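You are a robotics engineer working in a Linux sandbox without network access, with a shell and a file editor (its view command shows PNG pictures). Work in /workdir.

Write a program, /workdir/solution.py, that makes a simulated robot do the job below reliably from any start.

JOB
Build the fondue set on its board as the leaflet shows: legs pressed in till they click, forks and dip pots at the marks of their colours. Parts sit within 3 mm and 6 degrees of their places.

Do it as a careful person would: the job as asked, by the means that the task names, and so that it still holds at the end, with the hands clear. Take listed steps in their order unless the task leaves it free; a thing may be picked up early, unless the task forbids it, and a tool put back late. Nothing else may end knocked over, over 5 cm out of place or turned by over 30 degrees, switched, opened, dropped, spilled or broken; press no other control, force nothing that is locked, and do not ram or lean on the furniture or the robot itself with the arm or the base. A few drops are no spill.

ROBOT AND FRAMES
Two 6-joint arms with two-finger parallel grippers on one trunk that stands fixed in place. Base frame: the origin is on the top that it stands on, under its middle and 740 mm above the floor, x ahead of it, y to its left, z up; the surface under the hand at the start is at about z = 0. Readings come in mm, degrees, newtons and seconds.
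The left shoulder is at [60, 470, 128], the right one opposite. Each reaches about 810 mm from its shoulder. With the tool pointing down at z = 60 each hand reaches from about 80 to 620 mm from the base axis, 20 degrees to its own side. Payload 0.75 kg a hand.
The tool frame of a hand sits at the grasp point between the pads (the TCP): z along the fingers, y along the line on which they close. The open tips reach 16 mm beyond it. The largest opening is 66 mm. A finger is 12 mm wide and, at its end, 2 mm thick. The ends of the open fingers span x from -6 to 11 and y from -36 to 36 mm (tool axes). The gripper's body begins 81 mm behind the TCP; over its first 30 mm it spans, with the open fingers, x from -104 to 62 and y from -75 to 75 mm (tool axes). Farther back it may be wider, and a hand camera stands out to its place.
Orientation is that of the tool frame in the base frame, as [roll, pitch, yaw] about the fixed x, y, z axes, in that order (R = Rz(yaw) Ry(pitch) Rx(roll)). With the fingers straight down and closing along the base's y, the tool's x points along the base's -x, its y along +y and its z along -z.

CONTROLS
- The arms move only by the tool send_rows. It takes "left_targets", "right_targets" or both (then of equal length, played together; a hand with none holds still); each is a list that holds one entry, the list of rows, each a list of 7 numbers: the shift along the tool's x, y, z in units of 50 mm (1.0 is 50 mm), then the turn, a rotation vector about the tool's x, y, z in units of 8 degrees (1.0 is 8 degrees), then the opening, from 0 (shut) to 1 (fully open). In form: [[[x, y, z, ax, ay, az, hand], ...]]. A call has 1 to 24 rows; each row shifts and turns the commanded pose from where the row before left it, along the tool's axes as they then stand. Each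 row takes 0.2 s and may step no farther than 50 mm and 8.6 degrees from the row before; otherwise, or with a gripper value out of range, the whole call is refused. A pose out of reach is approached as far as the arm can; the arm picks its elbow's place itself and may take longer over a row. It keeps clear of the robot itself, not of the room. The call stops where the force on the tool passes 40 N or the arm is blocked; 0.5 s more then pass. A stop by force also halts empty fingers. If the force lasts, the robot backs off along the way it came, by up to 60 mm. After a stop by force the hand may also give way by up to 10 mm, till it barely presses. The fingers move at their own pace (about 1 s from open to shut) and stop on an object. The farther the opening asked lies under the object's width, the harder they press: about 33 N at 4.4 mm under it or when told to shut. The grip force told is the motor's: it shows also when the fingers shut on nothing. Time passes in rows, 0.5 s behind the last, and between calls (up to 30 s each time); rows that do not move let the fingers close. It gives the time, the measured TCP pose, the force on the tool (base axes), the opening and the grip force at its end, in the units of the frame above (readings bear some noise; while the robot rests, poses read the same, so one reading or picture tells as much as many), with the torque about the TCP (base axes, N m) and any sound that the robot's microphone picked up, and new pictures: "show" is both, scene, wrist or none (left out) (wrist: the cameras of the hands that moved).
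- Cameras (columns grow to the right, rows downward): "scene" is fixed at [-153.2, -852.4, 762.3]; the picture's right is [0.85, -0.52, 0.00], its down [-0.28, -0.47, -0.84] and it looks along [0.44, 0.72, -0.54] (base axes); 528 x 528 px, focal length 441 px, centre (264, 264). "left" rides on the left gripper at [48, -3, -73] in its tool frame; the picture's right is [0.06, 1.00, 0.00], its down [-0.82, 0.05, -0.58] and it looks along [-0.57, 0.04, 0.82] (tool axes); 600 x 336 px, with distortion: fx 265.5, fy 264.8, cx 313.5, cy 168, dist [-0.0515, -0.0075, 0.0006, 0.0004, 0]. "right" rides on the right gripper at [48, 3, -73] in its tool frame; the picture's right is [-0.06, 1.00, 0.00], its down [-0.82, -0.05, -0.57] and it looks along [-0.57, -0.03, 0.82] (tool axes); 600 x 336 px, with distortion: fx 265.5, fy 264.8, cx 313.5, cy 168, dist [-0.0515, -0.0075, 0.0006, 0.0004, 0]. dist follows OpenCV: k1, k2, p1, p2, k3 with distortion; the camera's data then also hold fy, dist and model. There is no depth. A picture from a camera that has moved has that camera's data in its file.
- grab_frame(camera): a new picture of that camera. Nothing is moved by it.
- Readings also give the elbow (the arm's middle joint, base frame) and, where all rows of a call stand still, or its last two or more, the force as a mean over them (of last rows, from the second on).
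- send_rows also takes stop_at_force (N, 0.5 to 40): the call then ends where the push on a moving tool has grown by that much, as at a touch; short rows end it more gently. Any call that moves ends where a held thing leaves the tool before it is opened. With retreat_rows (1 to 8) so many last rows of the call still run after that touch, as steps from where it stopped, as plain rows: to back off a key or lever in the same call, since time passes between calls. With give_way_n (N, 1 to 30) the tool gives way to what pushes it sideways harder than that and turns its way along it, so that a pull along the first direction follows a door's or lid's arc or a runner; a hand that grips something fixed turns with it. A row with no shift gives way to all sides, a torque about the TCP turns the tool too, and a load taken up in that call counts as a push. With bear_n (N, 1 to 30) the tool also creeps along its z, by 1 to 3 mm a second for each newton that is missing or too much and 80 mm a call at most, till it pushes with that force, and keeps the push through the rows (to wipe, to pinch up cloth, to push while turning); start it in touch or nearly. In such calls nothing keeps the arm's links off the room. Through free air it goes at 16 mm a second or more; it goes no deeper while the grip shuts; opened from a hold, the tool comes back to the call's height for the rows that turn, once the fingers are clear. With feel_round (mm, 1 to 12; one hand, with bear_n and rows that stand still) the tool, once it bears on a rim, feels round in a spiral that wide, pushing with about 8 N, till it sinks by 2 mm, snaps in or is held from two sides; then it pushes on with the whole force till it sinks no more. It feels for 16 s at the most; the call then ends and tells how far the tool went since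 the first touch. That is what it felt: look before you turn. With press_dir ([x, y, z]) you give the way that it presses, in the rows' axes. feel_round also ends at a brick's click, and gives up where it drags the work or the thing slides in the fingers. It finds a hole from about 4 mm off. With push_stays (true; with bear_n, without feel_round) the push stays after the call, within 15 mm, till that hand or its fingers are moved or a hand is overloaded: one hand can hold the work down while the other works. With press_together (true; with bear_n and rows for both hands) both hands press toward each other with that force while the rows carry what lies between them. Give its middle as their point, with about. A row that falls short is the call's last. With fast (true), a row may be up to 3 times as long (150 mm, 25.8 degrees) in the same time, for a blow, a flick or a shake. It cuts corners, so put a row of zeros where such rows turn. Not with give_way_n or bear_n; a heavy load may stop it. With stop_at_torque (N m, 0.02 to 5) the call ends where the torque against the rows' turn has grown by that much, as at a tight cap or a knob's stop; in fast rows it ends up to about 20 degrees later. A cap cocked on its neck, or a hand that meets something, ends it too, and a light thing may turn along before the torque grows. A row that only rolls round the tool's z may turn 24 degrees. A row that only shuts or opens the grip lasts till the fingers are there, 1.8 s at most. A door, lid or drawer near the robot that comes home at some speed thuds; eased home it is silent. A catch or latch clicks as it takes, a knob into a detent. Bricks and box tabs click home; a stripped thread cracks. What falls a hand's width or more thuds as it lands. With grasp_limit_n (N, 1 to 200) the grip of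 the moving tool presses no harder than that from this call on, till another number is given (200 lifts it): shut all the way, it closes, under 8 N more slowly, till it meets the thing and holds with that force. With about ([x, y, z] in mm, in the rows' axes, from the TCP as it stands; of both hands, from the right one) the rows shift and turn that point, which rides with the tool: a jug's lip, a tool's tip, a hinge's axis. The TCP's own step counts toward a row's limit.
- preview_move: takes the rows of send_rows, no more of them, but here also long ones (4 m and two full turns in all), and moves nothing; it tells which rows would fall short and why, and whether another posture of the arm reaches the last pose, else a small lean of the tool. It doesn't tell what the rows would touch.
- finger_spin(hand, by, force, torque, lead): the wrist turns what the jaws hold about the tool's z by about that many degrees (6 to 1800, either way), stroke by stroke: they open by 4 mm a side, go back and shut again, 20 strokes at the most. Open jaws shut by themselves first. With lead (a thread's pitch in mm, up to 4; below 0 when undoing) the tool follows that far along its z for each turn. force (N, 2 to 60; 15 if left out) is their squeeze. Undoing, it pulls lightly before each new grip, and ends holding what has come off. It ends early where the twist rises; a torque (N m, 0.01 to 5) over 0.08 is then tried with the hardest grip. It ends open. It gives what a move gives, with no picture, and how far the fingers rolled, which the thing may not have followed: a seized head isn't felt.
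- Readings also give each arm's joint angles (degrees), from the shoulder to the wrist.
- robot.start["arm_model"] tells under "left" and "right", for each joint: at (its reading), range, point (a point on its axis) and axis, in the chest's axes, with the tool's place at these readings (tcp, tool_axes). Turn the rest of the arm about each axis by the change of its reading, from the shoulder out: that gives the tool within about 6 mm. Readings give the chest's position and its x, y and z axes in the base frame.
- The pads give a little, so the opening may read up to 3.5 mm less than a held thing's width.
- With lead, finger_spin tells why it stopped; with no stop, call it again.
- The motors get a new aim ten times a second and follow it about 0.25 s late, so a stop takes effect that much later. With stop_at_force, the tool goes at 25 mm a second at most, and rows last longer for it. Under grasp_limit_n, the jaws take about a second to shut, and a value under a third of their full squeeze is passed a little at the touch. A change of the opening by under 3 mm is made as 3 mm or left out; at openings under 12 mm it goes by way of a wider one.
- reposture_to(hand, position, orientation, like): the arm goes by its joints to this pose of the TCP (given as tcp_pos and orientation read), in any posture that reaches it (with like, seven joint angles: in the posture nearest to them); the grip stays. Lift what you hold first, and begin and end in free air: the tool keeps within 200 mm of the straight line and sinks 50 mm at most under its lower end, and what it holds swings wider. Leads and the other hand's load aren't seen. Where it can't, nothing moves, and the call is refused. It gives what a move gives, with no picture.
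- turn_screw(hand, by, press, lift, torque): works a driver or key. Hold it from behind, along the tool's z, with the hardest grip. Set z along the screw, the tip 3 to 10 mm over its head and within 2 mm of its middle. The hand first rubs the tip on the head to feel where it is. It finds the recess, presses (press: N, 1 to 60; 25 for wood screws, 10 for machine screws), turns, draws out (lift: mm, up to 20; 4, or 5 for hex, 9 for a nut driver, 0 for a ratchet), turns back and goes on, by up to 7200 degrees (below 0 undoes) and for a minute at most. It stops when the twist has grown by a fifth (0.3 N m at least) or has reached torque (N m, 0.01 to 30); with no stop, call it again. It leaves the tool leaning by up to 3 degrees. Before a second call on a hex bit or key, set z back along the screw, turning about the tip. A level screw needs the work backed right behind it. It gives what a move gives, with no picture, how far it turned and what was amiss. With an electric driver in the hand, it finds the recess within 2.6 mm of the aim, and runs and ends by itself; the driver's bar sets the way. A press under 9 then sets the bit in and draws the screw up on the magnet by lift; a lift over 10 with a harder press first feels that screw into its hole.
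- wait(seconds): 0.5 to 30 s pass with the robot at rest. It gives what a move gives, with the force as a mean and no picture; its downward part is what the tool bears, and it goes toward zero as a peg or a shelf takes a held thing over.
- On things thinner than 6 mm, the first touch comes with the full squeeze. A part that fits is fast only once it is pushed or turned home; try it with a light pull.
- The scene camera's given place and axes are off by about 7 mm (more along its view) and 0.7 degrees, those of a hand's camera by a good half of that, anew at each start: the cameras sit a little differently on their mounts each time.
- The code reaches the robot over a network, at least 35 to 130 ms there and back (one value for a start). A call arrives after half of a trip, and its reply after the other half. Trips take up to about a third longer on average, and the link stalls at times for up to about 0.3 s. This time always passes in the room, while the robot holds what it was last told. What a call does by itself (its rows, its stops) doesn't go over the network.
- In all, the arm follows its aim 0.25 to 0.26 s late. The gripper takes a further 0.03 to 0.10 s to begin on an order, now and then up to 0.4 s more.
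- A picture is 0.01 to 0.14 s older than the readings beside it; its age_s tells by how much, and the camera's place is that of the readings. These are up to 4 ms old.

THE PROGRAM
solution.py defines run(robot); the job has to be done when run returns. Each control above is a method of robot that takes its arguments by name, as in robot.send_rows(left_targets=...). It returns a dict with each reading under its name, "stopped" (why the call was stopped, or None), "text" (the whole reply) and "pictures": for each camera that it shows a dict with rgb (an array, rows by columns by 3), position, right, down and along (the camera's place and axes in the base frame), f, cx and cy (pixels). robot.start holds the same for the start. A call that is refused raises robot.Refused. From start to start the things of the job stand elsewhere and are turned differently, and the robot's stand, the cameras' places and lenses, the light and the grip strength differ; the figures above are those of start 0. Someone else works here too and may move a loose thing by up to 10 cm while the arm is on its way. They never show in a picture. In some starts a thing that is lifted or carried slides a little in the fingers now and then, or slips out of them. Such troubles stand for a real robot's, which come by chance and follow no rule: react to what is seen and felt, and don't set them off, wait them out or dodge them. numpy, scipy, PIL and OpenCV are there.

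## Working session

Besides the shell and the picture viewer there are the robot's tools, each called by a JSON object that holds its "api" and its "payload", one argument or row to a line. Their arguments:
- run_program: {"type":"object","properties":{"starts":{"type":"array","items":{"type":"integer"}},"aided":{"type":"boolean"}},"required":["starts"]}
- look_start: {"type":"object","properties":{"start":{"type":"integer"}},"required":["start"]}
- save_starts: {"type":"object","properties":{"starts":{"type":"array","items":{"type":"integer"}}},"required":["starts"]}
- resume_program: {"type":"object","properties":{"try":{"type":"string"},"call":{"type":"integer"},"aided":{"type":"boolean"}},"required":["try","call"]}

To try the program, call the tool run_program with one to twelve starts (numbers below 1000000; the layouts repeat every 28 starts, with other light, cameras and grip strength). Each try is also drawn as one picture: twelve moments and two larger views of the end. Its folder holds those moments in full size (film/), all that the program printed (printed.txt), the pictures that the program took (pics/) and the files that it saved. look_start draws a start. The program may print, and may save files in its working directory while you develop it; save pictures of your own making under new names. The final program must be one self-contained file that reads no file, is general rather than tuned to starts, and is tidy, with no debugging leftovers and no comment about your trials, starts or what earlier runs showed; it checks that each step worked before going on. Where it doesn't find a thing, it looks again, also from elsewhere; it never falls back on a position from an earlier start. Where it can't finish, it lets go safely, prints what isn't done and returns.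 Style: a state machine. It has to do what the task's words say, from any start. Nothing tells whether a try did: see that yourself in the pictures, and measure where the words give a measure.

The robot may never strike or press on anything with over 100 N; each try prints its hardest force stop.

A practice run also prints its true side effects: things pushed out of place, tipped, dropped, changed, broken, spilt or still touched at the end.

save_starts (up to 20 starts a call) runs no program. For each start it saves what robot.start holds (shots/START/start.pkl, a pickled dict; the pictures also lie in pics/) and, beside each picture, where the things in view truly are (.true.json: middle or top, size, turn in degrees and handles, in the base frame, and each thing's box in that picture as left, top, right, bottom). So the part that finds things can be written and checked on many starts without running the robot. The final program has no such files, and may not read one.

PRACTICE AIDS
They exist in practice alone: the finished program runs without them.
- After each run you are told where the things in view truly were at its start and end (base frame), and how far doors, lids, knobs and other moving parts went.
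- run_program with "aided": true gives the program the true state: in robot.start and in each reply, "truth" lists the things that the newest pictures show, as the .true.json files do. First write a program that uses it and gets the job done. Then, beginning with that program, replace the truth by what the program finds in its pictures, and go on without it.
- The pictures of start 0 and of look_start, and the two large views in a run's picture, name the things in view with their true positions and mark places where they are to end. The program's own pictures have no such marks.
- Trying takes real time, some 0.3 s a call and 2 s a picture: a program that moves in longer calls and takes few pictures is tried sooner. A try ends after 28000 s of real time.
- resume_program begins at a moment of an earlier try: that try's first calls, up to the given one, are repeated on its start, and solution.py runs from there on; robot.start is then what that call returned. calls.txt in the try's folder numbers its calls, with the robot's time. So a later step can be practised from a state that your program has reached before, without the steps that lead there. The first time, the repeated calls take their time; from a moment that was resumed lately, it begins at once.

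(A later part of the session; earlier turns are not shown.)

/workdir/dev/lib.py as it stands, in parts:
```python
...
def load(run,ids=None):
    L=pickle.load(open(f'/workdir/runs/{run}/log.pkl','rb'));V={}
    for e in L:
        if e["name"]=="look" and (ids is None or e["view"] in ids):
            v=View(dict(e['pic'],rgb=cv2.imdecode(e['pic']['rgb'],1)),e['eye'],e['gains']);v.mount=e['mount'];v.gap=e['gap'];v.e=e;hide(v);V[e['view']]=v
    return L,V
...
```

```bash
cd /workdir && cat dev/build.py dev/trace.py dev/t.sh dev/seg.sh dev/ins.py dev/pics.py dev/show.py dev/ed.py dev/lib.py tmp/pa.sh tmp/plan_all.py; ls runs
```

```text
"""build.py final | dev [extra.py] [resume RUNDIR CALL [STATE]]"""
import sys,glob,re,pickle,base64
src=''.join(open(f).read() for f in sorted(glob.glob('/workdir/src/*.py')));a=sys.argv[1:]
if a[0]=='final': src=''.join(l for l in src.splitlines(True) if not l.rstrip().endswith('#D'))
else:
    src+=open('/workdir/dev/trace.py').read()
    for x in a[1:]:
        if x.endswith('.py'): src+='\n'+open(x).read()
    if 'resume' in a:
        i=a.index('resume');L=pickle.load(open(a[i+1]+'/log.pkl','rb'));c=int(a[i+2])
        es=[e for e in L if e['name']=='state' and e['call']==c and (len(a)<=i+3 or e['state']==a[i+3])];e=es[0]
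        pic={s:dict(position=[0,0,0],right=[1,0,0],down=[0,1,0],along=[0,0,1]) for s in ('left','right')}
        src+=f"\nRESUME=({e['state']!r},{base64.b64encode(e['snap']).decode()!r},{c},{pic})\n";print('resume at',e['state'],e['part'],c)
compile(src,'solution.py','exec');open('/workdir/solution.py','w').write(src);print(len(src.splitlines()),'lines')


# ---- dev only
import pickle as _pk, time as _tm, base64 as _b64, copy as _cp
_LAST = [{}]; _LOG = []; _CALLS = [0]; _T = [0.0]; _VIEWS = {}; _TXT = open('trace.txt', 'w')
np.set_printoptions(precision=2, suppress=True, linewidth=250)
def _vid(v):
    if id(v) not in _VIEWS: _VIEWS[id(v)] = (len(_VIEWS), v)
    return _VIEWS[id(v)][0]
def _s(x):
    if isinstance(x, Fit): return f'[{x.frame[:3,3]} r{deg(turn_vector(x.frame[:3,:3]))} m{x.matched} s{x.share:.2f}]'
    if isinstance(x, np.ndarray) and x.shape == (4, 4): return f'[{x[:3,3]} r{deg(turn_vector(x[:3,:3]))}]'
    if isinstance(x, float): return f'{x:.2f}'
    return str(x)
def _snap(job):
    d = {k: v for k, v in vars(job).items() if k not in ('robot', 'arms', 'scene', 'views', 'part', 'transfer', 'view')}
    d['arms'] = [{k: v for k, v in vars(a).items() if k not in ('robot', 'reply', 'heard')} for a in job.arms]
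    d['parts'] = [dict({k: v for k, v in vars(p).items() if k not in ('kind', 'seat', 'stored')}, pin=p.kind is LEG_PIN) for p in job.scene.parts]
    d['scene'] = {k: [vars(s) for s in v] for k, v in dict(job.scene.fixtures, surroundings=job.scene.surroundings).items() if k != 'board'}
    if getattr(job, 'part', None): d['part'] = job.scene.parts.index(job.part)
    if getattr(job, 'transfer', None): d['transfer'] = dict(vars(job.transfer), arm=job.arms.index(job.transfer.arm))
    return _pk.dumps(d)
def _restore(job, blob):
    d = _pk.loads(blob)
    for a, e in zip(job.arms, d.pop('arms')): vars(a).update(e)
    for p, e in zip(job.scene.parts, d.pop('parts')):
        if e.pop('pin', 0): p.kind = LEG_PIN
        vars(p).update(e)
    sc = {k: [Solid(**s) for s in v] for k, v in d.pop('scene').items()}; job.scene.surroundings = sc.pop('surroundings'); job.scene.fixtures.update(sc)
    if 'part' in d: d['part'] = job.scene.parts[d['part']]
    if 'transfer' in d: d['transfer'] = Transfer(**dict(d['transfer'], arm=job.arms[d['transfer']['arm']]))
    vars(job).update(d)
def trace(name, arm, **k):
    e = dict(name=name, call=_CALLS[0], t=_T[0], side=arm and arm.side); txt = None
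    if arm is not None: e.update(q=arm.q.copy(), aim=arm.aim.copy(), tool=arm.tool, gap=arm.gap, way=arm.way.copy(), drift=arm.drift.copy(), mount=arm.mount)
    if name == 'state':
        job = k.pop('job'); e['snap'] = _snap(job); k['state'] = k['state'].name; txt = f"===== {k['state']} {getattr(getattr(job, 'part', None), 'name', '')} cpu {_tm.process_time():.0f}"; e['part'] = getattr(getattr(job, 'part', None), 'name', '')
    if name == 'send':
        r = arm.reply; extra = [l for l in r['text'].split('\n') if not l.startswith(('left', 'right', 'chest', 't:', 'stops so'))]; e['force'] = arm.reading('force'); e['torque'] = arm.reading('ft_torque'); e['gf'] = arm.reading('grasp_force'); e['text'] = extra
        txt = f"send {k} {r['stopped']} {extra} tcp {arm.tool[:3,3]} F {e['force']} gap {arm.gap}" if extra or r['stopped'] or k['options'] or norm(e['force']) > 25 else ''
    if name == 'follow': txt = f"  follow {arm.tool[:3,3]} dq {deg(k['at']-arm.q)} way {''.join('-+'[w] if m else '.' for w, m in zip(arm.way, k['moved']))} F {arm.reading('force')}"
    if name == 'look':
        v = k['view']; e['pic'] = dict(k.pop('pic')); e['gains'] = v.gains; e['truth'] = _LAST[0].get('truth'); txt = ''
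        e['pic']['rgb'] = cv2.imencode('.png', e['pic']['rgb'])[1]
    if name == 'calib': txt = f"calib {k['x'][:3]} {deg(k['x'][3:11])} {k['x'][11:14]} {deg(k['x'][14:])} rms {np.sqrt(np.mean(k['res'][17:]**2)):.2f}"
    if name == 'correct': txt = f"correct v{_vid(k['view'])} m{k['fit'].matched} s{k['fit'].share:.2f} {twist_between(k['tool'], inverse(k['fit'].frame) @ k['tool']) * np.r_[1,1,1,57.3,57.3,57.3]} drift {deg(arm.drift)}"
    if name == 'settled': txt = f"settled {k['miss'][:3]} {deg(k['miss'][3:])} tries {k['tries']}"
    if 'view' in k: e['eye'] = k['view'].eye; k['view'] = _vid(k['view'])
    if 'views' in k: e['eyes'] = [v.eye for v in k['views']]; k['views'] = [_vid(v) for v in k['views']]
    if 'masks' in k: e['masks'] = [np.packbits(m) for m in k.pop('masks')]
    if txt is None: txt = name + ' ' + ' '.join(f'{a}={_s(b)}' for a, b in k.items())
    if txt: _TXT.write(f"{_CALLS[0]} {_T[0]:.0f} {(e['side'] or ' ')[0]} {txt}\n"); _TXT.flush()
    e.update({a: (vars(b) if isinstance(b, Fit) else b) for a, b in k.items()}); _LOG.append(_cp.deepcopy(e))
class _Robot:
    def __init__(s, r): s.r = r; s.start = r.start; s.Refused = r.Refused
    def __getattr__(s, n):
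        def f(**k):
            _CALLS[0] += 1; r = getattr(s.r, n)(**k); _T[0] = r.get('t', _T[0]); _LAST[0] = r; return r
        return f
_run = run
def run(robot):
    try:
        r = _Robot(robot)
        if 'RESUME' in globals():
            job = Job.__new__(Job); st = dict(robot.start); r.start = dict(st, pictures=RESUME[3]); Job.__init__(job, r); _restore(job, _b64.b64decode(RESUME[1])); _CALLS[0] = RESUME[2]
            if 'experiment' in globals(): experiment(job)
            else: job.run(State[RESUME[0]])
        elif 'experiment' in globals(): experiment(Job(r))
        else: _run(r)
    except Exception:
        import traceback; _TXT.write(traceback.format_exc()); print(traceback.format_exc()[-900:])
    finally:
        _pk.dump(_LOG, open('log.pkl', 'wb')); _TXT.flush()
#!/bin/bash
# t.sh RUN [from-pattern] : condensed trace
sed -n "/${2:-CHOOSE}/,\$p" /workdir/runs/$1/trace.txt | grep -v " fit part\|correct v\| path \|cand part\|retake\|===== [CGLIRV]" | sed 's/  */ /g; s/\[ /[/g; s/ \]/]/g' | cut -c1-${W:-200}
#!/bin/bash
# seg.sh RUN from to [exclude-regex]: trace between two calls
awk -v a=$2 -v b=$3 '$1+0>=a && $1+0<=b' /workdir/runs/$1/trace.txt | grep -v "${4:- fit part\|correct v\| path \|cand part\|retake\|=====\|follow\|graspmiss}" | sed 's/  */ /g; s/\[ /[/g; s/ \]/]/g; s/held change=\[[^]]*\]/held/; s/ at=.*view/ v/; s/^\([0-9]*\) [0-9]*/\1/' | cut -c1-${W:-170}
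"""ins.py RUNGLOB [part-regex]: one line per insertion"""
import pickle,sys,glob,re,numpy as np
f=lambda m,n=3:','.join(f'{x:.1f}' for x in m[:n])
for r in sorted(glob.glob('/workdir/runs/'+sys.argv[1])):
    try: L=pickle.load(open(r+'/log.pkl','rb'))
    except Exception: continue
    o='';n=0
    for e in L:
        if e['name']=='state': p=e['part']
        if e['name']=='aligned': n+=1;a=e['miss']
        if e['name']=='lowered':
            if n: o+=f" {e['call']} a{n}({f(a,2)})";n=0
            o+=f" l({f(e['miss'])})"
        if e['name']=='failed': o+=' FAIL'
        if e['name']=='push': last=e;o+='.'
        if e['name']=='verify':
            o+=f" V({f(e['miss'])};{f(e['miss'][3:])})"
            if re.search(sys.argv[2] if len(sys.argv)>2 else '',p): print(r.split('start')[-1],p[:8],o)
            o=''
"""pics.py cols scale x0,y0,x1,y1(in the upright picture) RUN:view,view ... : crops with the last fit drawn"""
import sys;sys.path.insert(0,'/workdir/dev')
from lib import *
cols=int(sys.argv[1]);sc=float(sys.argv[2]);x0,y0,x1,y1=[int(float(x)*sc) for x in sys.argv[3].split(',')];K={p.name:p.kind for p in parts_in_order()};ims=[]
for a in sys.argv[4:]:
    run,ids=a.split(':');ids=[int(i) for i in ids.split(',')];L,V=load(run,ids)
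    for k in ids:
        v=V[k];F=[e for e in L if e['name']=='fit' and k in e['views']];v.rgb=255*(np.clip(v.rgb,0,255)/255)**.75;it=[];lab=f'{run[9:]}:{k}'
        if F and not os.environ.get('RAW'):
            e=F[-1];v.eye=e['eyes'][e['views'].index(k)];it=[(K[e['part']].edges,e['fit']['frame'])];lab+=f" m{e['fit']['matched']} s{e['fit']['share']:.2f}"
        im=draw(v,it,sc)[y0:y1,x0:x1].copy();cv2.putText(im,lab,(3,13),0,.45,(0,255,255),1);ims.append(im)
if os.path.exists('/workdir/tmp/a.png'): os.remove('/workdir/tmp/a.png')
mont(ims,cols)
"""show.py RUN cols scale box view ids...: the last fit on each view"""
import sys;sys.path.insert(0,'/workdir/dev')
from lib import *
run=sys.argv[1];cols=int(sys.argv[2]);sc=float(sys.argv[3]);bx=int(sys.argv[4]);L,V=load(run);K={p.name:p.kind for p in parts_in_order()};ims=[]
for a in sys.argv[5:]:
    k=int(a);v=V[k];F=[e for e in L if e['name']=='fit' and k in e['views']]
    if not F: ims.append(draw(v,[(BOARD_EDGES+BRIDGE_EDGES,pose())],sc,None,k));continue
    e=F[-1];i=e['views'].index(k);v.eye=e['eyes'][i];m=np.unpackbits(e['masks'][i]).reshape(v.hidden.shape)
    v.rgb=255*(np.clip(v.rgb,0,255)/255)**.75
    ims.append(draw(v,[(K[e['part']].edges,e['fit']['frame'])],sc,bx or None,f"{k} {e['part']} m{e['fit']['matched']} s{e['fit']['share']:.2f}",m&~v.hidden))
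if os.path.exists('/workdir/tmp/a.png'): os.remove('/workdir/tmp/a.png')
mont(ims,cols)
def sub(f,*pairs):
    f='/workdir/'+f;s=open(f).read()
    for a,b in zip(pairs[::2],pairs[1::2]):
        assert s.count(a)==1,(f,a,s.count(a));s=s.replace(a,b)
    open(f,'w').write(s)
def between(f,a,b,new):
    f='/workdir/'+f;s=open(f).read();assert s.count(a)==1,(a,s.count(a));i=s.index(a);j=s.index(b,i+1) if b else len(s);open(f,'w').write(s[:i]+new+s[j:])
import glob,pickle,sys,os
for f in sorted(glob.glob('/workdir/src/*.py')):
    if os.environ.get('UPTO') and os.path.basename(f)[:2]>os.environ['UPTO']: continue
    exec(compile(open(f).read(),f,'exec'),globals())
np.set_printoptions(precision=2,suppress=True,linewidth=200)
PIC=dict(f=265.5,fy=264.8,cx=313.5,cy=168.,dist=np.array([-0.0515,-0.0075,0.0006,0.0004,0]))
def v6():
    V=pickle.load(open('/workdir/tmp/v6.pkl','rb'));out={};g=np.ones(3)
    for i,e in V.items():
        v=View(dict(PIC,rgb=e['rgb']),pose(e['t']-[0,0,1.5],e['R'].T),g);g=v.gains;v.mount=pose(e['mp'],e['mR'].T);v.gap=e['gap'];v.fit=e['fit'];out[i]=v
    return out
def mont(ims,cols,f='/workdir/tmp/a.png'):
    H=max(i.shape[0] for i in ims);W=max(i.shape[1] for i in ims)
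    ims=[np.pad(i,((0,H-i.shape[0]),(0,W-i.shape[1]),(0,0))) for i in ims]
    while len(ims)%cols: ims.append(np.zeros_like(ims[0]))
    cv2.imwrite(f,np.vstack([np.hstack(ims[j:j+cols]) for j in range(0,len(ims),cols)]))
def draw(v,items,sc=2,box=None,label='',mask=None):
    """items: [(edges,frame)]; box: half size in px around the first item"""
    im=np.clip(v.rgb,0,255).astype(np.uint8)[...,::-1].copy()
    if mask is not None: im[mask>0]=im[mask>0]*.6+np.array([60,0,60])
    im=cv2.resize(im,None,fx=sc,fy=sc,interpolation=cv2.INTER_CUBIC);c=None
    for edges,fr in items:
        P=[e.trace(apply(inverse(fr),v.eye[:3,3]))[0] for e in edges] if not isinstance(edges,np.ndarray) else [edges]
        U=(v.project(apply(fr,np.vstack(P)))+.5)*sc-.5
        if c is None: c=(U.min(0)+U.max(0))/2
        for u in U: cv2.circle(im,tuple(int(round(x)) for x in u),1,(0,255,0),-1)
    if box: im=cv2.getRectSubPix(im,(int(2*box*sc),int(2*box*sc)),(float(np.clip(c[0],0,599*sc)),float(np.clip(c[1],0,335*sc))))
    im=im[::-1,::-1].copy();cv2.putText(im,str(label),(4,14),0,.45,(0,255,255),1);return im
def hide(v):
    T=v.eye@inverse(v.mount);v.hidden=v.cover([apply(T,h) for h in finger_hulls(v.gap)],3)
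def trace(*a,**k): pass
def load(run,ids=None):
    L=pickle.load(open(f'/workdir/runs/{run}/log.pkl','rb'));V={}
    for e in L:
        if e["name"]=="look" and (ids is None or e["view"] in ids):
            v=View(dict(e['pic'],rgb=cv2.imdecode(e['pic']['rgb'],1)),e['eye'],e['gains']);v.mount=e['mount'];v.gap=e['gap'];v.e=e;hide(v);V[e['view']]=v
    return L,V
def campose(p): return pose(p['position'],Rotation.from_matrix(np.column_stack([p[k] for k in ('right','down','along')])).as_matrix())
(timeout 560 python3 tmp/plan_all.py $(seq 0 2 27) > tmp/pa0.txt 2>&1 &  timeout 560 python3 tmp/plan_all.py $(seq 1 2 27) > tmp/pa1.txt 2>&1; wait); cat tmp/pa0.txt tmp/pa1.txt | sort -n | python3 -c "
import sys,re
for l in sys.stdin:
    h,*r=l.strip().split(' s ',1)
    if not r: print(l);continue
    b=[x for x in r[0].split(' | ') if re.search(r'$1',x)]
    if b: print(h.split()[0],*b,sep=' | ')"
import sys;sys.path.insert(0,'dev')
import lib
from lib import *
import json,time,types
Bd=pickle.load(open('tmp/boards.pkl','rb'))
def world(s):
    st=pickle.load(open(f'shots/{s}/start.pkl','rb'));T={}
    for c in ('scene','left','right'):
        for t in json.load(open(f'shots/{s}/pics/000_{c}.true.json'))['things']: T[t['name']]=t
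    W=inverse(upright(*Bd[s][0]));arms=[Arm(types.SimpleNamespace(start=st),x) for x in ('left','right')]
    for a in arms: a.base=W@a.shoulder;a.q=overlook(a,0,250)
    P=parts_in_order();fix=BOARD+carried(ROBOT,W)+carried(LEAFLET,upright(290,60,0,0))
    fk=[(n,t) for n,t in T.items() if 'fork' in n];n,t=fk[0];yaw=rad(t['yaw']+90)
    rack=W@upright(*t['centre'][:2],0,yaw)@upright(*-np.array(RACK_FORKS[n.split()[0]]));fix+=carried(RACK,rack)
    for p in P:
        c=p.name.split()[0]
        if c=='leg': p.frame=rack@upright(*RACK_LEGS[int(p.name[-1])-1],9)
        elif 'fork' in p.name: p.frame=rack@upright(*RACK_FORKS[c],26)
        else:
            m=[t for n,t in T.items() if n.endswith(p.name) and (p.name!='pot' or n=='fondue pot') or p.name=='snuffer' and 'snuff' in n]
            if not m: continue
            t=m[0];p.frame=W@upright(*t['centre'][:2],t['foot_top_z'][0],rad(t['yaw']+90))
            if p.name=='pot': p.frame=p.frame@upright(-29,0)
            if 'ring' in p.name: fix+=carried(RING_STAND,shifted(p.frame,-18*EZ))
    return arms,P,fix
if __name__=='__main__':
  log=[];lib.trace=lambda n,a,**k:log.append((n,a.side,k))
  for s in map(int,sys.argv[1:]):
    arms,P,fix=world(s);o=[];t0=time.time()
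    for p in P:
        if p.frame is None: o.append(p.name[:6]+'?');continue
        txt=''
        for leg in range(3):
            so=fix+[x for q in P if q is not p for x in q.solids];t=plan_transfer(arms,p,so);k=[l for l in log if l[0]=='plan'][-1][2]
            if t is None: txt+='XXX';break
            txt+=f"{t.arm.side[0].upper()}{k['style'][1]}:{k['cost']:.0f}"+('' if t.final else f"@{k['goal'].astype(int).tolist()}".replace(' ',''))
            a=t.arm;load=apply(inverse(t.grasp),np.vstack([x.surface() for x in p.kind.solids]));up=(p.kind.sink+HOVER)*EZ
            for goal,g,so2,ld,nxt in ((backed_off(p.frame@t.grasp),p.kind.opening,so+p.solids,None,shifted(p.frame@t.grasp,up)),(shifted(t.goal@t.grasp,up),p.kind.width,so,load,backed_off(t.goal@t.grasp))):
                c=plan_path(a,a.joints_for(goal),g,so2,ld);sh=log[-1][2]['short']
                if c is None: txt+='(NOPATH)'
                elif sh>0: txt+=f'(s{sh:.0f})'
                a.q=a.joints_for(nxt)
            p.frame=t.goal
            if t.final: break
        p.frame=p.seat;o.append(p.name[:2]+p.name[-1]+' '+txt)
    print(s,Bd[s][0].round(),round(time.time()-t0),'s',' | '.join(o),flush=True)
002_start1
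004_start9
005_start10
005_start23
005_start3
006_start0
007_start0
007_start21
007_start26
008_start0
008_start21
008_start26
009_start0
009_start10
010_start0
011_start0
012_start0
013_start0
014_start0
015_start0
016_start0
017_start0
018_start28
018_start30
018_start32
018_start38
018_start49
018_start54
019_start21
```

```bash
cd /workdir && export OMP_NUM_THREADS=1 OPENBLAS_NUM_THREADS=1; python3 dev/ins.py '018*' fork | cut -c1-260; for r in 30 32 38 49 54; do echo $r; grep "failed\|halt\|Traceback" runs/018_start$r/trace.txt | cut -c1-90; done
```

```text
30 purple f  576 a2(-0.3,0.7) l(-0.2,1.0,90.0) l(-6.2,2.9,3.0) V(-0.6,0.5,2.2;-0.0,-0.4,0.0)
30 white fo  604 a3(0.1,-0.9) l(-1.3,0.1,88.3) l(-0.8,-0.0,0.7) V(-0.1,0.1,4.2;-0.3,-1.2,0.0)
30 white fo  FAIL 627 a1(-0.5,0.0) l(-0.7,0.1,89.4) l(-0.9,-0.2,1.6) V(0.2,-0.2,3.8;-0.3,-1.0,-0.0)
30 blue for  661 a6(-0.8,0.6) l(1.3,-0.7,89.7) l(-0.4,1.2,0.2) V(-0.4,-1.1,2.7;-0.6,-0.5,-0.0)
30 green fo  690 a3(-0.3,0.5) l(0.2,-0.2,89.3) l(0.4,-0.1,1.2) V(1.0,1.1,1.1;0.2,-0.5,0.0)
30 yellow f  721 a5(-0.0,0.6) l(0.8,0.7,89.0) l(0.1,-0.1,1.5) V(0.1,0.8,0.4;0.2,-0.3,-0.0)
30 red fork  750 a4(0.2,-0.1) l(0.1,0.2,88.4) l(1.1,3.8,0.5) V(0.3,1.1,0.4;0.4,-0.4,0.0)
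32 purple f  531 a2(-0.8,-0.0) l(-0.2,-0.2,89.6) l(0.2,3.5,0.8) V(0.7,0.5,-1.4;0.6,-0.0,0.0)
32 blue for  561 a5(-0.8,0.0) l(-0.9,-1.3,90.9) l(-4.6,6.3,8.2) FAIL 575 a3(-0.6,0.8) l(-1.3,-1.7,90.3) l(2.6,-4.1,19.1) FAIL 587 a2(0.4,0.2) l(1.4,-2.0,101.4) FAIL FAIL FAIL FAIL FAIL FAIL 641 a3(-0.3,-0.2) l(0.1,-0.3,92.8) l(-0.3,6.2,2.3) V(0.9,-0.3,2.0;-1.2
32 green fo  669 a3(-0.9,0.1) l(-0.3,-0.8,89.2) l(-2.2,5.6,0.5) V(2.3,1.2,0.1;0.2,-1.0,-0.0)
32 yellow f  692 a2(-0.5,0.7) l(-0.1,-0.2,90.1) l(-1.2,4.0,0.5) V(0.6,-0.1,0.8;-0.3,-0.4,-0.0)
32 red fork  720 a4(0.2,-0.3) l(0.7,-0.8,91.8) l(1.9,-1.0,-0.9) V(1.3,1.9,-0.3;0.6,-0.5,-0.0)
30
155 290   failed part=leg 1 reason=not seated
269 452   failed part=leg 3 reason=not seated
374 622   failed part=pot reason=not where it was
609 1037   failed part=white fork reason=not seated
32
563 962   failed part=white fork reason=it doesn't go down
577 983   failed part=white fork reason=it doesn't go down
587 998   failed part=white fork reason=it doesn't go down
590 1002   failed part=white fork reason=not seen at its place
598 1022   failed part=white fork reason=not where it was
605 1038   failed part=white fork reason=not where it was
611 1047   failed part=white fork reason=not where it was
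617 1057   failed part=white fork reason=not where it was
38
71 167   failed part=burner reason=not where it was
350 605   failed part=lid reason=it doesn't go down
477 794   failed part=purple fork reason=it doesn't go down
497 824   failed part=purple fork reason=it doesn't go down
505 835   failed part=purple fork reason=it doesn't go down
508 840   failed part=purple fork reason=not seen at its place
49
517 888   failed part=lid reason=it doesn't go down
564 966   halt reason=the yellow dip pot isn't in the fingers
564 966   failed part=yellow dip pot reason=stopped
578 996   halt reason=the yellow dip pot isn't in the fingers
578 996   failed part=yellow dip pot reason=stopped
592 1028   halt reason=the yellow dip pot isn't in the fingers
592 1028   failed part=yellow dip pot reason=stopped
606 1059   halt reason=the yellow dip pot isn't in the fingers
606 1059   failed part=yellow dip pot reason=stopped
620 1093   halt reason=the yellow dip pot isn't in the fingers
620 1093   failed part=yellow dip pot reason=stopped
643 1145   halt reason=the yellow dip pot isn't in the fingers
643 1145   failed part=yellow dip pot reason=stopped
672 1215   halt reason=the yellow dip pot isn't in the fingers
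672 1215   failed part=yellow dip pot reason=stopped
688 1257   halt reason=the yellow dip pot isn't in the fingers
688 1257   failed part=yellow dip pot reason=stopped
704 1299   halt reason=the green dip pot isn't in the fingers
704 1299   failed part=green dip pot reason=stopped
718 1333   halt reason=the green dip pot isn't in the fingers
718 1333   failed part=green dip pot reason=stopped
732 1368   halt reason=the green dip pot isn't in the fingers
732 1368   failed part=green dip pot reason=stopped
746 1401   halt reason=the green dip pot isn't in the fingers
746 1401   failed part=green dip pot reason=stopped
760 1435   halt reason=the green dip pot isn't in the fingers
760 1435   failed part=green dip pot reason=stopped
774 1472   halt reason=the green dip pot isn't in the fingers
774 1472   failed part=green dip pot reason=stopped
788 1507   halt reason=the green dip pot isn't in the fingers
788 1507   failed part=green dip pot reason=stopped
802 1541   halt reason=the green dip pot isn't in the fingers
802 1541   failed part=green dip pot reason=stopped
827 1590   failed part=purple fork reason=it doesn't go down
839 1607   failed part=purple fork reason=it doesn't go down
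851 1625   failed part=purple fork reason=it doesn't go down
854 1630   failed part=purple fork reason=not seen at its place
54
394 662   failed part=lid reason=it doesn't go down
555 936   failed part=purple fork reason=it doesn't go down
563 946   failed part=purple fork reason=it doesn't go down
577 963   failed part=purple fork reason=it doesn't go down
580 968   failed part=purple fork reason=not seen at its place
```

```bash
cd /workdir && export OMP_NUM_THREADS=1 OPENBLAS_NUM_THREADS=1; cat dev/x5.py; python3 dev/ins.py '018*' 'leg|pot$|lid|ring|^pot' | cut -c1-200 | grep -v "dip\|blue d\|yellow d\|green d" | sed 's/ [0-9]* a/ a/g' | head -60
```

```text
def experiment(job):
    arm=job.arms[1];arm.retake_aim();arm.sweep([overlook(arm,0,260)]);out=[];rng=np.random.default_rng(1)
    while len(out)<260:
        r,z,h,l=rng.uniform((110,25,-175,-20),(230,110,175,40));b=rng.choice([0,60])
        T=pose(polar(rad(b),r)+(z-128)*EZ,tool_axes(rad(b+h),rad(l)));q=backward(T)
        if not within_limits(q): continue
        mid=backward(shifted(T,polar(rad(b),120)+60*EZ));mid[5]=q[5]+wrap(mid[5]-q[5])
        path=[arm.aim+(mid-arm.aim)*s for s in (0,.25,.5,.75,1)]+[q];rows=[]
        for a,c in zip(path,path[1:]):
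            s=twist_between(pose(),inverse(forward(a)[0])@forward(c)[0]);rows.append([*(s[:3]/50).tolist(),*(deg(s[3:])/8).tolist(),1.0])
        try: t=job.robot.preview_move(right_targets=[rows])['text']
        except Exception as e: t='EXC '+str(e)
        out.append((r,z,h,l,b,q,t))
    _pk.dump(out,open('prev.pkl','wb'))
30 leg 1  a6(0.4,-0.5) l(-0.4,0.6,0.4) V(-2.9,1.2,2.1;0.9,3.5,-0.0)
30 leg 1  FAIL a4(-0.2,-0.6) l(-0.4,-0.2,0.8) V(-0.7,0.4,1.1;0.1,0.1,-0.0)
30 leg 1 ....... V(-1.2,-0.2,-0.3;-0.1,0.7,0.0)
30 leg 2  a3(-0.5,0.4) l(-0.0,0.0,0.4) V(-0.5,0.9,0.1;0.5,0.1,-0.0)
30 leg 2 ....... V(-0.3,0.4,-0.4;0.1,0.1,-0.0)
30 leg 3  a3(0.4,-0.2) l(0.7,0.1,-0.2) V(-2.3,-1.6,0.6;-1.0,1.8,-0.0)
30 leg 3  FAIL a5(0.5,0.1) l(0.4,-0.1,-0.2) V(-1.0,-0.8,0.9;-0.3,0.7,-0.0)
30 leg 3 .... V(-0.1,0.4,0.2;-0.3,0.1,-0.0)
30 trivet r  a3(-0.1,-0.3) l(-0.3,0.4,1.2) V(-0.6,0.6,0.1;-0.3,0.1,1.9)
30 pot  a1(-0.4,-0.2) l(-0.0,0.8,-1.2) V(0.4,-1.0,-0.1;0.1,-0.5,2.0)
30 pot  FAIL a6(0.1,-0.4) l(-0.8,-1.5,2.7) V(-0.8,-1.1,0.6;0.1,-0.0,-1.8)
30 lid  a3(-0.0,-0.4) l(-0.2,0.7,1.7) V(-0.5,0.4,0.9;-0.2,-0.1,-0.0)
30 lid  a3(0.4,-0.1) l(-0.3,0.2,2.5) V(-0.6,0.5,2.1;-0.4,0.0,0.0)
32 leg 1  a4(-0.0,0.6) l(-0.1,0.5,0.5) V(-0.9,0.9,0.4;0.2,0.3,-0.0)
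32 leg 1 ...... V(-0.7,-0.9,0.2;-0.2,0.1,0.0)
32 leg 2  a3(0.4,0.3) l(0.1,0.5,0.6) V(0.2,-0.3,0.4;0.1,0.0,0.0)
32 leg 2  a3(0.4,-0.2) l(-0.6,-1.9,-0.3) V(-0.6,-1.4,-0.5;-1.2,0.7,0.0)
32 leg 2 ...... V(-0.4,-1.0,0.1;-0.4,0.2,0.0)
32 leg 3  a7(-0.5,0.3) l(-0.1,0.2,0.6) V(-0.1,0.4,0.7;0.3,-0.2,-0.0)
32 leg 3  a1(0.2,0.1) l(-0.3,-0.0,-0.1) V(-0.4,-0.1,0.6;-0.3,0.2,-0.0)
32 leg 3 ..... V(-0.2,-0.2,-0.6;-0.2,0.2,-0.0)
32 trivet r  a2(0.1,0.1) l(-0.1,-1.2,0.2) V(-0.1,-1.6,-0.3;0.2,0.0,-0.4)
32 pot  a3(-0.2,-0.4) l(-0.1,-0.1,2.0) V(-0.4,-0.1,2.0;0.1,0.3,1.2)
32 lid  a4(0.4,0.6) l(-0.3,-0.5,2.4) V(0.1,-0.2,2.5;-0.1,-0.2,-0.0)
38 leg 1  a6(0.4,-0.8) l(-0.5,-0.2,0.1) V(-0.7,-0.3,0.7;-0.1,-0.1,-0.0)
38 leg 1 ..... V(-1.0,-0.6,0.5;-0.3,0.3,0.0)
38 leg 2  a3(0.1,0.1) l(0.1,-0.3,-0.0) V(-0.5,0.7,0.8;-0.4,-0.2,0.0)
38 leg 2 . V(-0.5,-0.7,-0.0;-1.0,0.3,-0.0)
38 leg 3  a5(-0.6,-0.6) l(-1.7,-1.8,-0.2) V(-1.8,-1.2,-0.0;-1.0,1.8,-0.0)
38 leg 3 . V(-0.6,0.1,-0.1;-0.1,0.3,-0.0)
38 trivet r  a2(0.2,0.2) l(-0.8,0.5,0.5) V(-0.6,1.0,-0.3;-1.0,0.5,-0.6)
38 pot  a7(0.2,1.2) l(-0.4,0.2,2.5) V(-1.5,0.0,1.7;-0.7,0.8,2.6)
38 lid  a3(0.1,-0.3) l(-0.3,2.1,4.4) FAIL a5(-0.2,-0.3) l(0.7,1.3,2.7) V(0.1,1.0,2.3;-0.4,0.2,0.0)
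49 leg 1  a2(-0.0,0.4) l(0.9,1.8,1.0) V(1.0,1.5,1.1;-0.0,-0.1,0.0)
49 leg 1  a3(0.4,-0.1) l(-0.6,0.1,0.9) V(-1.6,-0.3,0.2;-0.3,1.3,-0.0)
49 leg 1 ...... V(-0.9,-0.3,-1.5;-0.2,1.0,0.0)
49 leg 2  a5(0.7,0.1) l(0.4,0.6,1.2) V(0.2,0.6,1.2;0.1,0.2,-0.0)
49 leg 2  a4(0.2,-0.7) l(0.8,0.3,-0.4) V(0.6,0.5,-2.2;-0.6,0.9,-0.0)
49 leg 2 ....... V(-1.0,-0.9,-0.1;-0.4,0.5,0.0)
49 leg 3  a5(-0.2,0.6) l(0.5,-0.3,1.3) V(0.3,-0.1,1.6;-0.2,-0.1,-0.0)
49 leg 3  a7(0.2,0.5) l(0.6,0.3,-0.4) V(-0.8,-0.0,-0.4;-0.7,1.2,-0.0)
49 leg 3 ....... V(-0.9,-0.7,0.1;-0.3,0.5,-0.0)
49 trivet r  a7(0.6,-1.4) l(-0.6,0.8,2.1) V(-0.5,-0.0,-0.8;0.4,0.2,0.6)
49 pot  a4(-0.1,-0.7) l(0.6,0.5,0.7) V(-2.5,0.3,1.1;-0.2,0.1,3.0)
49 lid  a4(0.2,-0.0) l(1.7,1.1,4.1) FAIL a2(-0.2,0.4) l(0.1,0.5,1.5) V(-0.1,0.6,2.2;-1.1,0.2,0.0)
54 leg 1  a4(-0.2,-0.2) l(0.0,-0.5,-0.0) V(-1.0,-0.1,0.4;-0.1,0.2,-0.0)
54 leg 1 ...... V(-1.2,0.9,1.1;0.1,0.0,0.0)
54 leg 2  a4(-0.5,0.2) l(-0.2,-0.1,0.1) V(-0.1,0.3,0.5;0.1,0.0,0.0)
54 leg 2 ....... V(-0.6,0.4,-0.3;-0.0,0.2,-0.0)
54 leg 3  a5(0.5,0.1) l(-0.2,0.0,1.1) V(-2.0,-1.0,0.1;-1.2,1.9,0.0)
54 leg 3 ...... V(-0.7,0.4,0.4;-0.2,0.3,-0.0)
54 trivet r  a5(0.3,0.0) l(0.0,0.2,0.0) V(-0.2,0.3,-0.1;-0.2,-0.0,0.2)
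54 pot  a5(-0.2,-0.5) l(-0.2,-0.9,0.9) V(-0.5,-1.7,0.8;0.1,0.1,2.2)
54 pot  a7(-0.1,-1.5) l(-0.1,1.2,1.2) V(-0.3,1.4,0.9;-0.0,0.0,2.0)
54 lid  a1(0.2,-0.2) l(0.6,2.1,6.5) FAIL a5(-0.4,-0.4) l(1.3,-0.2,0.5) V(1.6,-0.1,0.5;-1.3,0.1,0.0)
54 lid  a3(0.4,0.4) l(0.3,0.0,1.4) V(0.3,0.3,1.7;-0.2,-0.1,0.0)
```

```bash
cd /workdir && grep -n "heard\|plan part=leg" runs/018_start38/trace.txt | sed 's/  */ /g' | cut -c1-230 | head -30; ls runs/018_start38; tail -30 runs/018_start38/printed.txt | cut -c1-200
```

```text
261:105 218 verify part=burner miss=[ 0.93 0.46 -1.02 -0.45 -0.19 0. ] heard=[]
311:127 250 verify part=snuffer miss=[ 0.9 -0.07 -0.36 1.16 0.27 0. ] heard=[]
314:127 250 l plan part=leg 1 cost=2.68 style=(1, 30) angle=0 steps=17 goal=[66. 0. 12.5] final=True
387:160 301 verify part=leg 1 miss=[-0.71 -0.31 0.67 -0.12 -0.14 -0. ] heard=[]
390:160 301 r plan part=leg 1 cost=0.00 style=(1, 10) angle=60 steps=17 goal=[66. 0. 12.5] final=True
411:174 325 r send {'rows': 4, 'options': {}} None ['heard: snap'] tcp [ 66.46 -0.23 111.32] F [-2.4 -3.1 15.5] gap 5.0
418:178 331 verify part=leg 1 miss=[-1.03 -0.63 0.54 -0.26 0.28 0. ] heard=['heard: snap']
421:178 331 l plan part=leg 2 cost=2.52 style=(1, 30) angle=345 steps=15 goal=[-33. -57.16 12.5 ] final=True
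478:204 375 verify part=leg 2 miss=[-0.5 0.72 0.78 -0.4 -0.24 0. ] heard=[]
481:204 375 r plan part=leg 2 cost=0.00 style=(1, 10) angle=105 steps=15 goal=[-33. -57.16 12.5 ] final=True
504:217 398 verify part=leg 2 miss=[-0.48 -0.7 -0.05 -0.96 0.34 -0. ] heard=['heard: snap']
507:217 398 l plan part=leg 3 cost=3.12 style=(1, 30) angle=345 steps=21 goal=[-33. 57.16 12.5 ] final=True
578:249 448 verify part=leg 3 miss=[-1.81 -1.24 -0.05 -1.03 1.82 -0. ] heard=[]
581:249 448 r plan part=leg 3 cost=0.00 style=(1, 10) angle=15 steps=21 goal=[-33. 57.16 12.5 ] final=True
597:258 467 r send {'rows': 3, 'options': {}} None ['heard: snap'] tcp [-34.71 57.83 114.47] F [-1.8 -7.4 3.6] gap 0.0
605:262 473 verify part=leg 3 miss=[-0.58 0.1 -0.13 -0.08 0.25 -0. ] heard=['heard: snap', 'heard: snap']
660:286 511 verify part=trivet ring miss=[-0.62 1.01 -0.34 -0.98 0.55 -0.61] heard=[]
753:327 571 verify part=pot miss=[-1.49 0.02 1.67 -0.67 0.82 2.62] heard=[]
854:369 629 verify part=lid miss=[ 0.06 1.04 2.27 -0.38 0.15 0. ] heard=[]
936:403 677 verify part=blue dip pot miss=[ 0.39 0.84 0.17 0.28 0.16 -0. ] heard=[]
1011:433 719 verify part=yellow dip pot miss=[ 0.2 0.75 0.36 -0.5 -0. -0. ] heard=[]
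1066:455 750 verify part=green dip pot miss=[-1.08 -1.44 0.82 -0.92 0.38 -0. ] heard=[]
1196:506 837 l send {'rows': 3, 'options': {}} None ['heard: thud'] tcp [ 49.76 136.34 262.19] F [ 5.9 -5.4 4.5] gap 28.5
calls.txt
film
film.png
log.pkl
pics
printed.txt
solution.py
trace.txt
Not done: the purple fork isn't in its place.
```

```bash
cd /workdir && export OMP_NUM_THREADS=1 OPENBLAS_NUM_THREADS=1; W=200 dev/seg.sh 018_start38 581 605 ' fit part\|correct v\| path \|cand part\|retake'; python3 - <<'E'
import pickle
for r in (38,30):
    L=pickle.load(open(f'runs/018_start{r}/log.pkl','rb'));last={}
    for e in L:
        if e['name']=='look' and e['truth']:
            T=e['truth'];T=T['things'] if isinstance(T,dict) else T
            for t in T:
                if 'leg' in t['name'] and t['centre'][2]<62 and t['centre'][2]>54:
                    k=(t['name']);v=tuple(t['centre'])
                    if last.get(k,(0,0,0))[2]!=v[2]: print(r,e['call'],k,v)
                    last[k]=v
E
```

```text
38 201 burner stand leg (287.0, -108.0, 57.0)
38 262 burner stand leg (287.0, 7.0, 56.0)
38 262 burner stand leg (287.0, -107.0, 57.0)
38 266 burner stand leg (287.0, 7.0, 56.0)
38 266 burner stand leg (287.0, -107.0, 57.0)
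38 268 burner stand leg (287.0, 7.0, 56.0)
38 268 burner stand leg (287.0, -107.0, 57.0)
38 270 burner stand leg (287.0, 7.0, 56.0)
38 270 burner stand leg (287.0, -107.0, 57.0)
38 272 burner stand leg (287.0, 7.0, 56.0)
38 272 burner stand leg (287.0, -107.0, 57.0)
38 274 burner stand leg (287.0, 7.0, 56.0)
38 274 burner stand leg (287.0, -107.0, 57.0)
38 277 burner stand leg (287.0, 7.0, 56.0)
38 277 burner stand leg (287.0, -107.0, 57.0)
38 279 burner stand leg (287.0, 7.0, 56.0)
38 279 burner stand leg (287.0, -107.0, 57.0)
38 281 burner stand leg (287.0, 7.0, 56.0)
38 281 burner stand leg (287.0, -107.0, 57.0)
38 283 burner stand leg (287.0, 7.0, 56.0)
38 283 burner stand leg (287.0, -107.0, 57.0)
38 286 burner stand leg (287.0, 7.0, 56.0)
38 286 burner stand leg (287.0, -107.0, 57.0)
38 291 burner stand leg (287.0, 7.0, 56.0)
38 291 burner stand leg (287.0, -107.0, 57.0)
38 294 burner stand leg (287.0, 7.0, 56.0)
38 294 burner stand leg (287.0, -107.0, 57.0)
38 296 burner stand leg (287.0, 7.0, 56.0)
38 296 burner stand leg (287.0, -107.0, 57.0)
38 298 burner stand leg (287.0, 7.0, 56.0)
38 298 burner stand leg (287.0, -107.0, 57.0)
38 300 burner stand leg (287.0, 7.0, 56.0)
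38 300 burner stand leg (287.0, -107.0, 57.0)
38 302 burner stand leg (287.0, 7.0, 56.0)
38 302 burner stand leg (287.0, -107.0, 57.0)
38 305 burner stand leg (287.0, 7.0, 56.0)
38 305 burner stand leg (287.0, -107.0, 57.0)
38 307 burner stand leg (287.0, 7.0, 56.0)
38 307 burner stand leg (287.0, -107.0, 57.0)
38 309 burner stand leg (287.0, 7.0, 56.0)
38 309 burner stand leg (287.0, -107.0, 57.0)
38 311 burner stand leg (287.0, 7.0, 56.0)
38 311 burner stand leg (287.0, -107.0, 57.0)
38 313 burner stand leg (287.0, 7.0, 56.0)
38 313 burner stand leg (287.0, -107.0, 57.0)
38 315 burner stand leg (287.0, 7.0, 56.0)
38 315 burner stand leg (287.0, -107.0, 57.0)
38 317 burner stand leg (287.0, 7.0, 56.0)
38 317 burner stand leg (287.0, -107.0, 57.0)
38 319 burner stand leg (287.0, 7.0, 56.0)
38 319 burner stand leg (287.0, -107.0, 57.0)
38 321 burner stand leg (287.0, 7.0, 56.0)
38 321 burner stand leg (287.0, -107.0, 57.0)
38 324 burner stand leg (287.0, 7.0, 56.0)
38 324 burner stand leg (287.0, -107.0, 57.0)
38 327 burner stand leg (287.0, 7.0, 56.0)
38 327 burner stand leg (287.0, -107.0, 57.0)
38 331 burner stand leg (287.0, 7.0, 56.0)
38 331 burner stand leg (287.0, -107.0, 57.0)
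38 333 burner stand leg (287.0, 7.0, 56.0)
38 333 burner stand leg (287.0, -107.0, 57.0)
38 335 burner stand leg (287.0, 7.0, 56.0)
38 335 burner stand leg (287.0, -107.0, 57.0)
38 337 burner stand leg (287.0, 7.0, 56.0)
38 337 burner stand leg (287.0, -107.0, 57.0)
38 339 burner stand leg (287.0, 7.0, 56.0)
38 339 burner stand leg (287.0, -107.0, 57.0)
38 342 burner stand leg (287.0, 7.0, 56.0)
38 342 burner stand leg (287.0, -107.0, 57.0)
38 344 burner stand leg (287.0, 7.0, 56.0)
38 344 burner stand leg (287.0, -107.0, 57.0)
38 346 burner stand leg (287.0, 7.0, 56.0)
38 346 burner stand leg (287.0, -107.0, 57.0)
38 348 burner stand leg (287.0, 7.0, 56.0)
38 348 burner stand leg (287.0, -107.0, 57.0)
38 350 burner stand leg (287.0, 7.0, 56.0)
38 350 burner stand leg (287.0, -107.0, 57.0)
38 352 burner stand leg (287.0, 7.0, 56.0)
38 352 burner stand leg (287.0, -107.0, 57.0)
38 354 burner stand leg (287.0, 7.0, 56.0)
38 354 burner stand leg (287.0, -107.0, 57.0)
38 356 burner stand leg (287.0, 7.0, 56.0)
38 356 burner stand leg (287.0, -107.0, 57.0)
38 358 burner stand leg (287.0, 7.0, 56.0)
38 358 burner stand leg (287.0, -107.0, 57.0)
38 360 burner stand leg (287.0, 7.0, 56.0)
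38 360 burner stand leg (287.0, -107.0, 57.0)
38 362 burner stand leg (287.0, 7.0, 56.0)
38 362 burner stand leg (287.0, -107.0, 57.0)
38 364 burner stand leg (287.0, 7.0, 56.0)
38 364 burner stand leg (287.0, -107.0, 57.0)
38 366 burner stand leg (287.0, 7.0, 56.0)
38 366 burner stand leg (287.0, -107.0, 57.0)
38 369 burner stand leg (287.0, 7.0, 56.0)
38 369 burner stand leg (287.0, -107.0, 57.0)
38 372 burner stand leg (287.0, 7.0, 56.0)
38 372 burner stand leg (287.0, -107.0, 57.0)
38 374 burner stand leg (287.0, 7.0, 56.0)
38 374 burner stand leg (287.0, -107.0, 57.0)
38 378 burner stand leg (287.0, 7.0, 56.0)
38 378 burner stand leg (287.0, -107.0, 57.0)
38 380 burner stand leg (287.0, 7.0, 56.0)
38 380 burner stand leg (287.0, -107.0, 57.0)
38 382 burner stand leg (287.0, 7.0, 56.0)
38 382 burner stand leg (287.0, -107.0, 57.0)
38 384 burner stand leg (287.0, 7.0, 56.0)
38 384 burner stand leg (287.0, -107.0, 57.0)
38 386 burner stand leg (287.0, 7.0, 56.0)
38 386 burner stand leg (287.0, -107.0, 57.0)
38 388 burner stand leg (287.0, 7.0, 56.0)
38 388 burner stand leg (287.0, -107.0, 57.0)
38 390 burner stand leg (287.0, 7.0, 56.0)
38 390 burner stand leg (287.0, -107.0, 57.0)
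38 392 burner stand leg (287.0, 7.0, 56.0)
38 392 burner stand leg (287.0, -107.0, 57.0)
38 394 burner stand leg (287.0, 7.0, 56.0)
38 394 burner stand leg (287.0, -107.0, 57.0)
38 396 burner stand leg (287.0, 7.0, 56.0)
38 396 burner stand leg (287.0, -107.0, 57.0)
38 398 burner stand leg (287.0, 7.0, 56.0)
38 398 burner stand leg (287.0, -107.0, 57.0)
38 400 burner stand leg (287.0, 7.0, 56.0)
38 400 burner stand leg (287.0, -107.0, 57.0)
38 403 burner stand leg (287.0, 7.0, 56.0)
38 403 burner stand leg (287.0, -107.0, 57.0)
38 405 burner stand leg (287.0, 7.0, 56.0)
38 405 burner stand leg (287.0, -107.0, 57.0)
38 407 burner stand leg (287.0, 7.0, 56.0)
38 407 burner stand leg (287.0, -107.0, 57.0)
38 410 burner stand leg (287.0, 7.0, 56.0)
38 410 burner stand leg (287.0, -107.0, 57.0)
38 412 burner stand leg (287.0, 7.0, 56.0)
38 412 burner stand leg (287.0, -107.0, 57.0)
38 414 burner stand leg (287.0, 7.0, 56.0)
38 414 burner stand leg (287.0, -107.0, 57.0)
38 416 burner stand leg (287.0, 7.0, 56.0)
38 416 burner stand leg (287.0, -107.0, 57.0)
38 418 burner stand leg (287.0, 7.0, 56.0)
38 418 burner stand leg (287.0, -107.0, 57.0)
38 420 burner stand leg (287.0, 7.0, 56.0)
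38 420 burner stand leg (287.0, -107.0, 57.0)
38 422 burner stand leg (287.0, 7.0, 56.0)
38 422 burner stand leg (287.0, -107.0, 57.0)
38 424 burner stand leg (287.0, 7.0, 56.0)
38 424 burner stand leg (287.0, -107.0, 57.0)
38 426 burner stand leg (287.0, 7.0, 56.0)
38 426 burner stand leg (287.0, -107.0, 57.0)
38 428 burner stand leg (287.0, 7.0, 56.0)
38 428 burner stand leg (287.0, -107.0, 57.0)
38 430 burner stand leg (287.0, 7.0, 56.0)
38 430 burner stand leg (287.0, -107.0, 57.0)
38 433 burner stand leg (287.0, 7.0, 56.0)
38 433 burner stand leg (287.0, -107.0, 57.0)
38 435 burner stand leg (287.0, 7.0, 56.0)
38 435 burner stand leg (287.0, -107.0, 57.0)
38 437 burner stand leg (287.0, 7.0, 56.0)
38 437 burner stand leg (287.0, -107.0, 57.0)
38 440 burner stand leg (287.0, 7.0, 56.0)
38 440 burner stand leg (287.0, -107.0, 57.0)
38 442 burner stand leg (287.0, 7.0, 56.0)
38 442 burner stand leg (287.0, -107.0, 57.0)
38 444 burner stand leg (287.0, 7.0, 56.0)
38 444 burner stand leg (287.0, -107.0, 57.0)
38 446 burner stand leg (287.0, 7.0, 56.0)
38 446 burner stand leg (287.0, -107.0, 57.0)
38 448 burner stand leg (287.0, 7.0, 56.0)
38 448 burner stand leg (287.0, -107.0, 57.0)
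38 450 burner stand leg (287.0, 7.0, 56.0)
38 450 burner stand leg (287.0, -107.0, 57.0)
38 452 burner stand leg (287.0, 7.0, 56.0)
38 452 burner stand leg (287.0, -107.0, 57.0)
38 455 burner stand leg (287.0, 7.0, 56.0)
38 455 burner stand leg (287.0, -107.0, 57.0)
38 459 burner stand leg (287.0, 7.0, 56.0)
38 459 burner stand leg (287.0, -107.0, 57.0)
38 461 burner stand leg (287.0, 7.0, 56.0)
38 461 burner stand leg (287.0, -107.0, 57.0)
38 464 burner stand leg (287.0, 7.0, 56.0)
38 464 burner stand leg (287.0, -107.0, 57.0)
38 466 burner stand leg (287.0, 7.0, 56.0)
38 466 burner stand leg (287.0, -107.0, 57.0)
38 468 burner stand leg (287.0, 7.0, 56.0)
38 468 burner stand leg (287.0, -107.0, 57.0)
38 471 burner stand leg (287.0, 7.0, 56.0)
38 471 burner stand leg (287.0, -107.0, 57.0)
38 473 burner stand leg (287.0, 7.0, 56.0)
38 473 burner stand leg (287.0, -107.0, 57.0)
38 475 burner stand leg (287.0, 7.0, 56.0)
38 475 burner stand leg (287.0, -107.0, 57.0)
38 477 burner stand leg (287.0, 7.0, 56.0)
38 477 burner stand leg (287.0, -107.0, 57.0)
38 479 burner stand leg (287.0, 7.0, 56.0)
38 479 burner stand leg (287.0, -107.0, 57.0)
38 481 burner stand leg (287.0, 7.0, 56.0)
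38 481 burner stand leg (287.0, -107.0, 57.0)
38 483 burner stand leg (287.0, 7.0, 56.0)
38 483 burner stand leg (287.0, -107.0, 57.0)
38 485 burner stand leg (287.0, 7.0, 56.0)
38 485 burner stand leg (287.0, -107.0, 57.0)
38 487 burner stand leg (287.0, 7.0, 56.0)
38 487 burner stand leg (287.0, -107.0, 57.0)
38 489 burner stand leg (287.0, 7.0, 56.0)
38 489 burner stand leg (287.0, -107.0, 57.0)
38 491 burner stand leg (287.0, 7.0, 56.0)
38 491 burner stand leg (287.0, -107.0, 57.0)
38 493 burner stand leg (287.0, 7.0, 56.0)
38 493 burner stand leg (287.0, -107.0, 57.0)
38 495 burner stand leg (287.0, 7.0, 56.0)
38 495 burner stand leg (287.0, -107.0, 57.0)
38 497 burner stand leg (287.0, 7.0, 56.0)
38 497 burner stand leg (287.0, -107.0, 57.0)
38 499 burner stand leg (287.0, 7.0, 56.0)
38 499 burner stand leg (287.0, -107.0, 57.0)
38 501 burner stand leg (287.0, 7.0, 56.0)
38 501 burner stand leg (287.0, -107.0, 57.0)
38 503 burner stand leg (287.0, 7.0, 56.0)
38 503 burner stand leg (287.0, -107.0, 57.0)
38 505 burner stand leg (287.0, 7.0, 56.0)
38 505 burner stand leg (287.0, -107.0, 57.0)
38 508 burner stand leg (287.0, 7.0, 56.0)
38 508 burner stand leg (287.0, -107.0, 57.0)
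38 511 burner stand leg (287.0, 7.0, 56.0)
38 511 burner stand leg (287.0, -107.0, 57.0)
38 513 burner stand leg (287.0, 7.0, 56.0)
38 513 burner stand leg (287.0, -107.0, 57.0)
38 516 burner stand leg (287.0, 7.0, 56.0)
38 516 burner stand leg (287.0, -107.0, 57.0)
38 518 burner stand leg (287.0, 7.0, 56.0)
38 518 burner stand leg (287.0, -107.0, 57.0)
30 152 burner stand leg (386.0, 150.0, 57.0)
30 198 burner stand leg (386.0, 150.0, 56.0)
30 221 burner stand leg (287.0, 92.0, 57.0)
30 221 burner stand leg (386.0, 150.0, 56.0)
30 224 burner stand leg (287.0, 93.0, 57.0)
30 224 burner stand leg (386.0, 150.0, 56.0)
30 227 burner stand leg (287.0, 93.0, 57.0)
30 227 burner stand leg (386.0, 150.0, 56.0)
30 229 burner stand leg (287.0, 93.0, 57.0)
30 229 burner stand leg (386.0, 150.0, 56.0)
30 231 burner stand leg (287.0, 93.0, 57.0)
30 231 burner stand leg (386.0, 150.0, 56.0)
30 266 burner stand leg (287.0, 207.0, 57.0)
30 266 burner stand leg (287.0, 93.0, 56.0)
30 269 burner stand leg (287.0, 207.0, 57.0)
30 269 burner stand leg (287.0, 93.0, 56.0)
30 271 burner stand leg (287.0, 207.0, 57.0)
30 271 burner stand leg (287.0, 93.0, 56.0)
30 273 burner stand leg (287.0, 207.0, 57.0)
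30 273 burner stand leg (287.0, 93.0, 56.0)
30 275 burner stand leg (287.0, 207.0, 57.0)
30 275 burner stand leg (287.0, 93.0, 56.0)
30 277 burner stand leg (287.0, 208.0, 57.0)
30 277 burner stand leg (287.0, 93.0, 56.0)
30 293 burner stand leg (288.0, 207.0, 58.0)
30 293 burner stand leg (287.0, 93.0, 56.0)
30 296 burner stand leg (287.0, 207.0, 57.0)
30 296 burner stand leg (287.0, 93.0, 56.0)
30 300 burner stand leg (287.0, 207.0, 57.0)
30 300 burner stand leg (287.0, 93.0, 56.0)
30 302 burner stand leg (287.0, 207.0, 57.0)
30 302 burner stand leg (287.0, 93.0, 56.0)
30 304 burner stand leg (287.0, 207.0, 57.0)
30 304 burner stand leg (287.0, 93.0, 56.0)bash: dev/seg.sh: Permission denied
```

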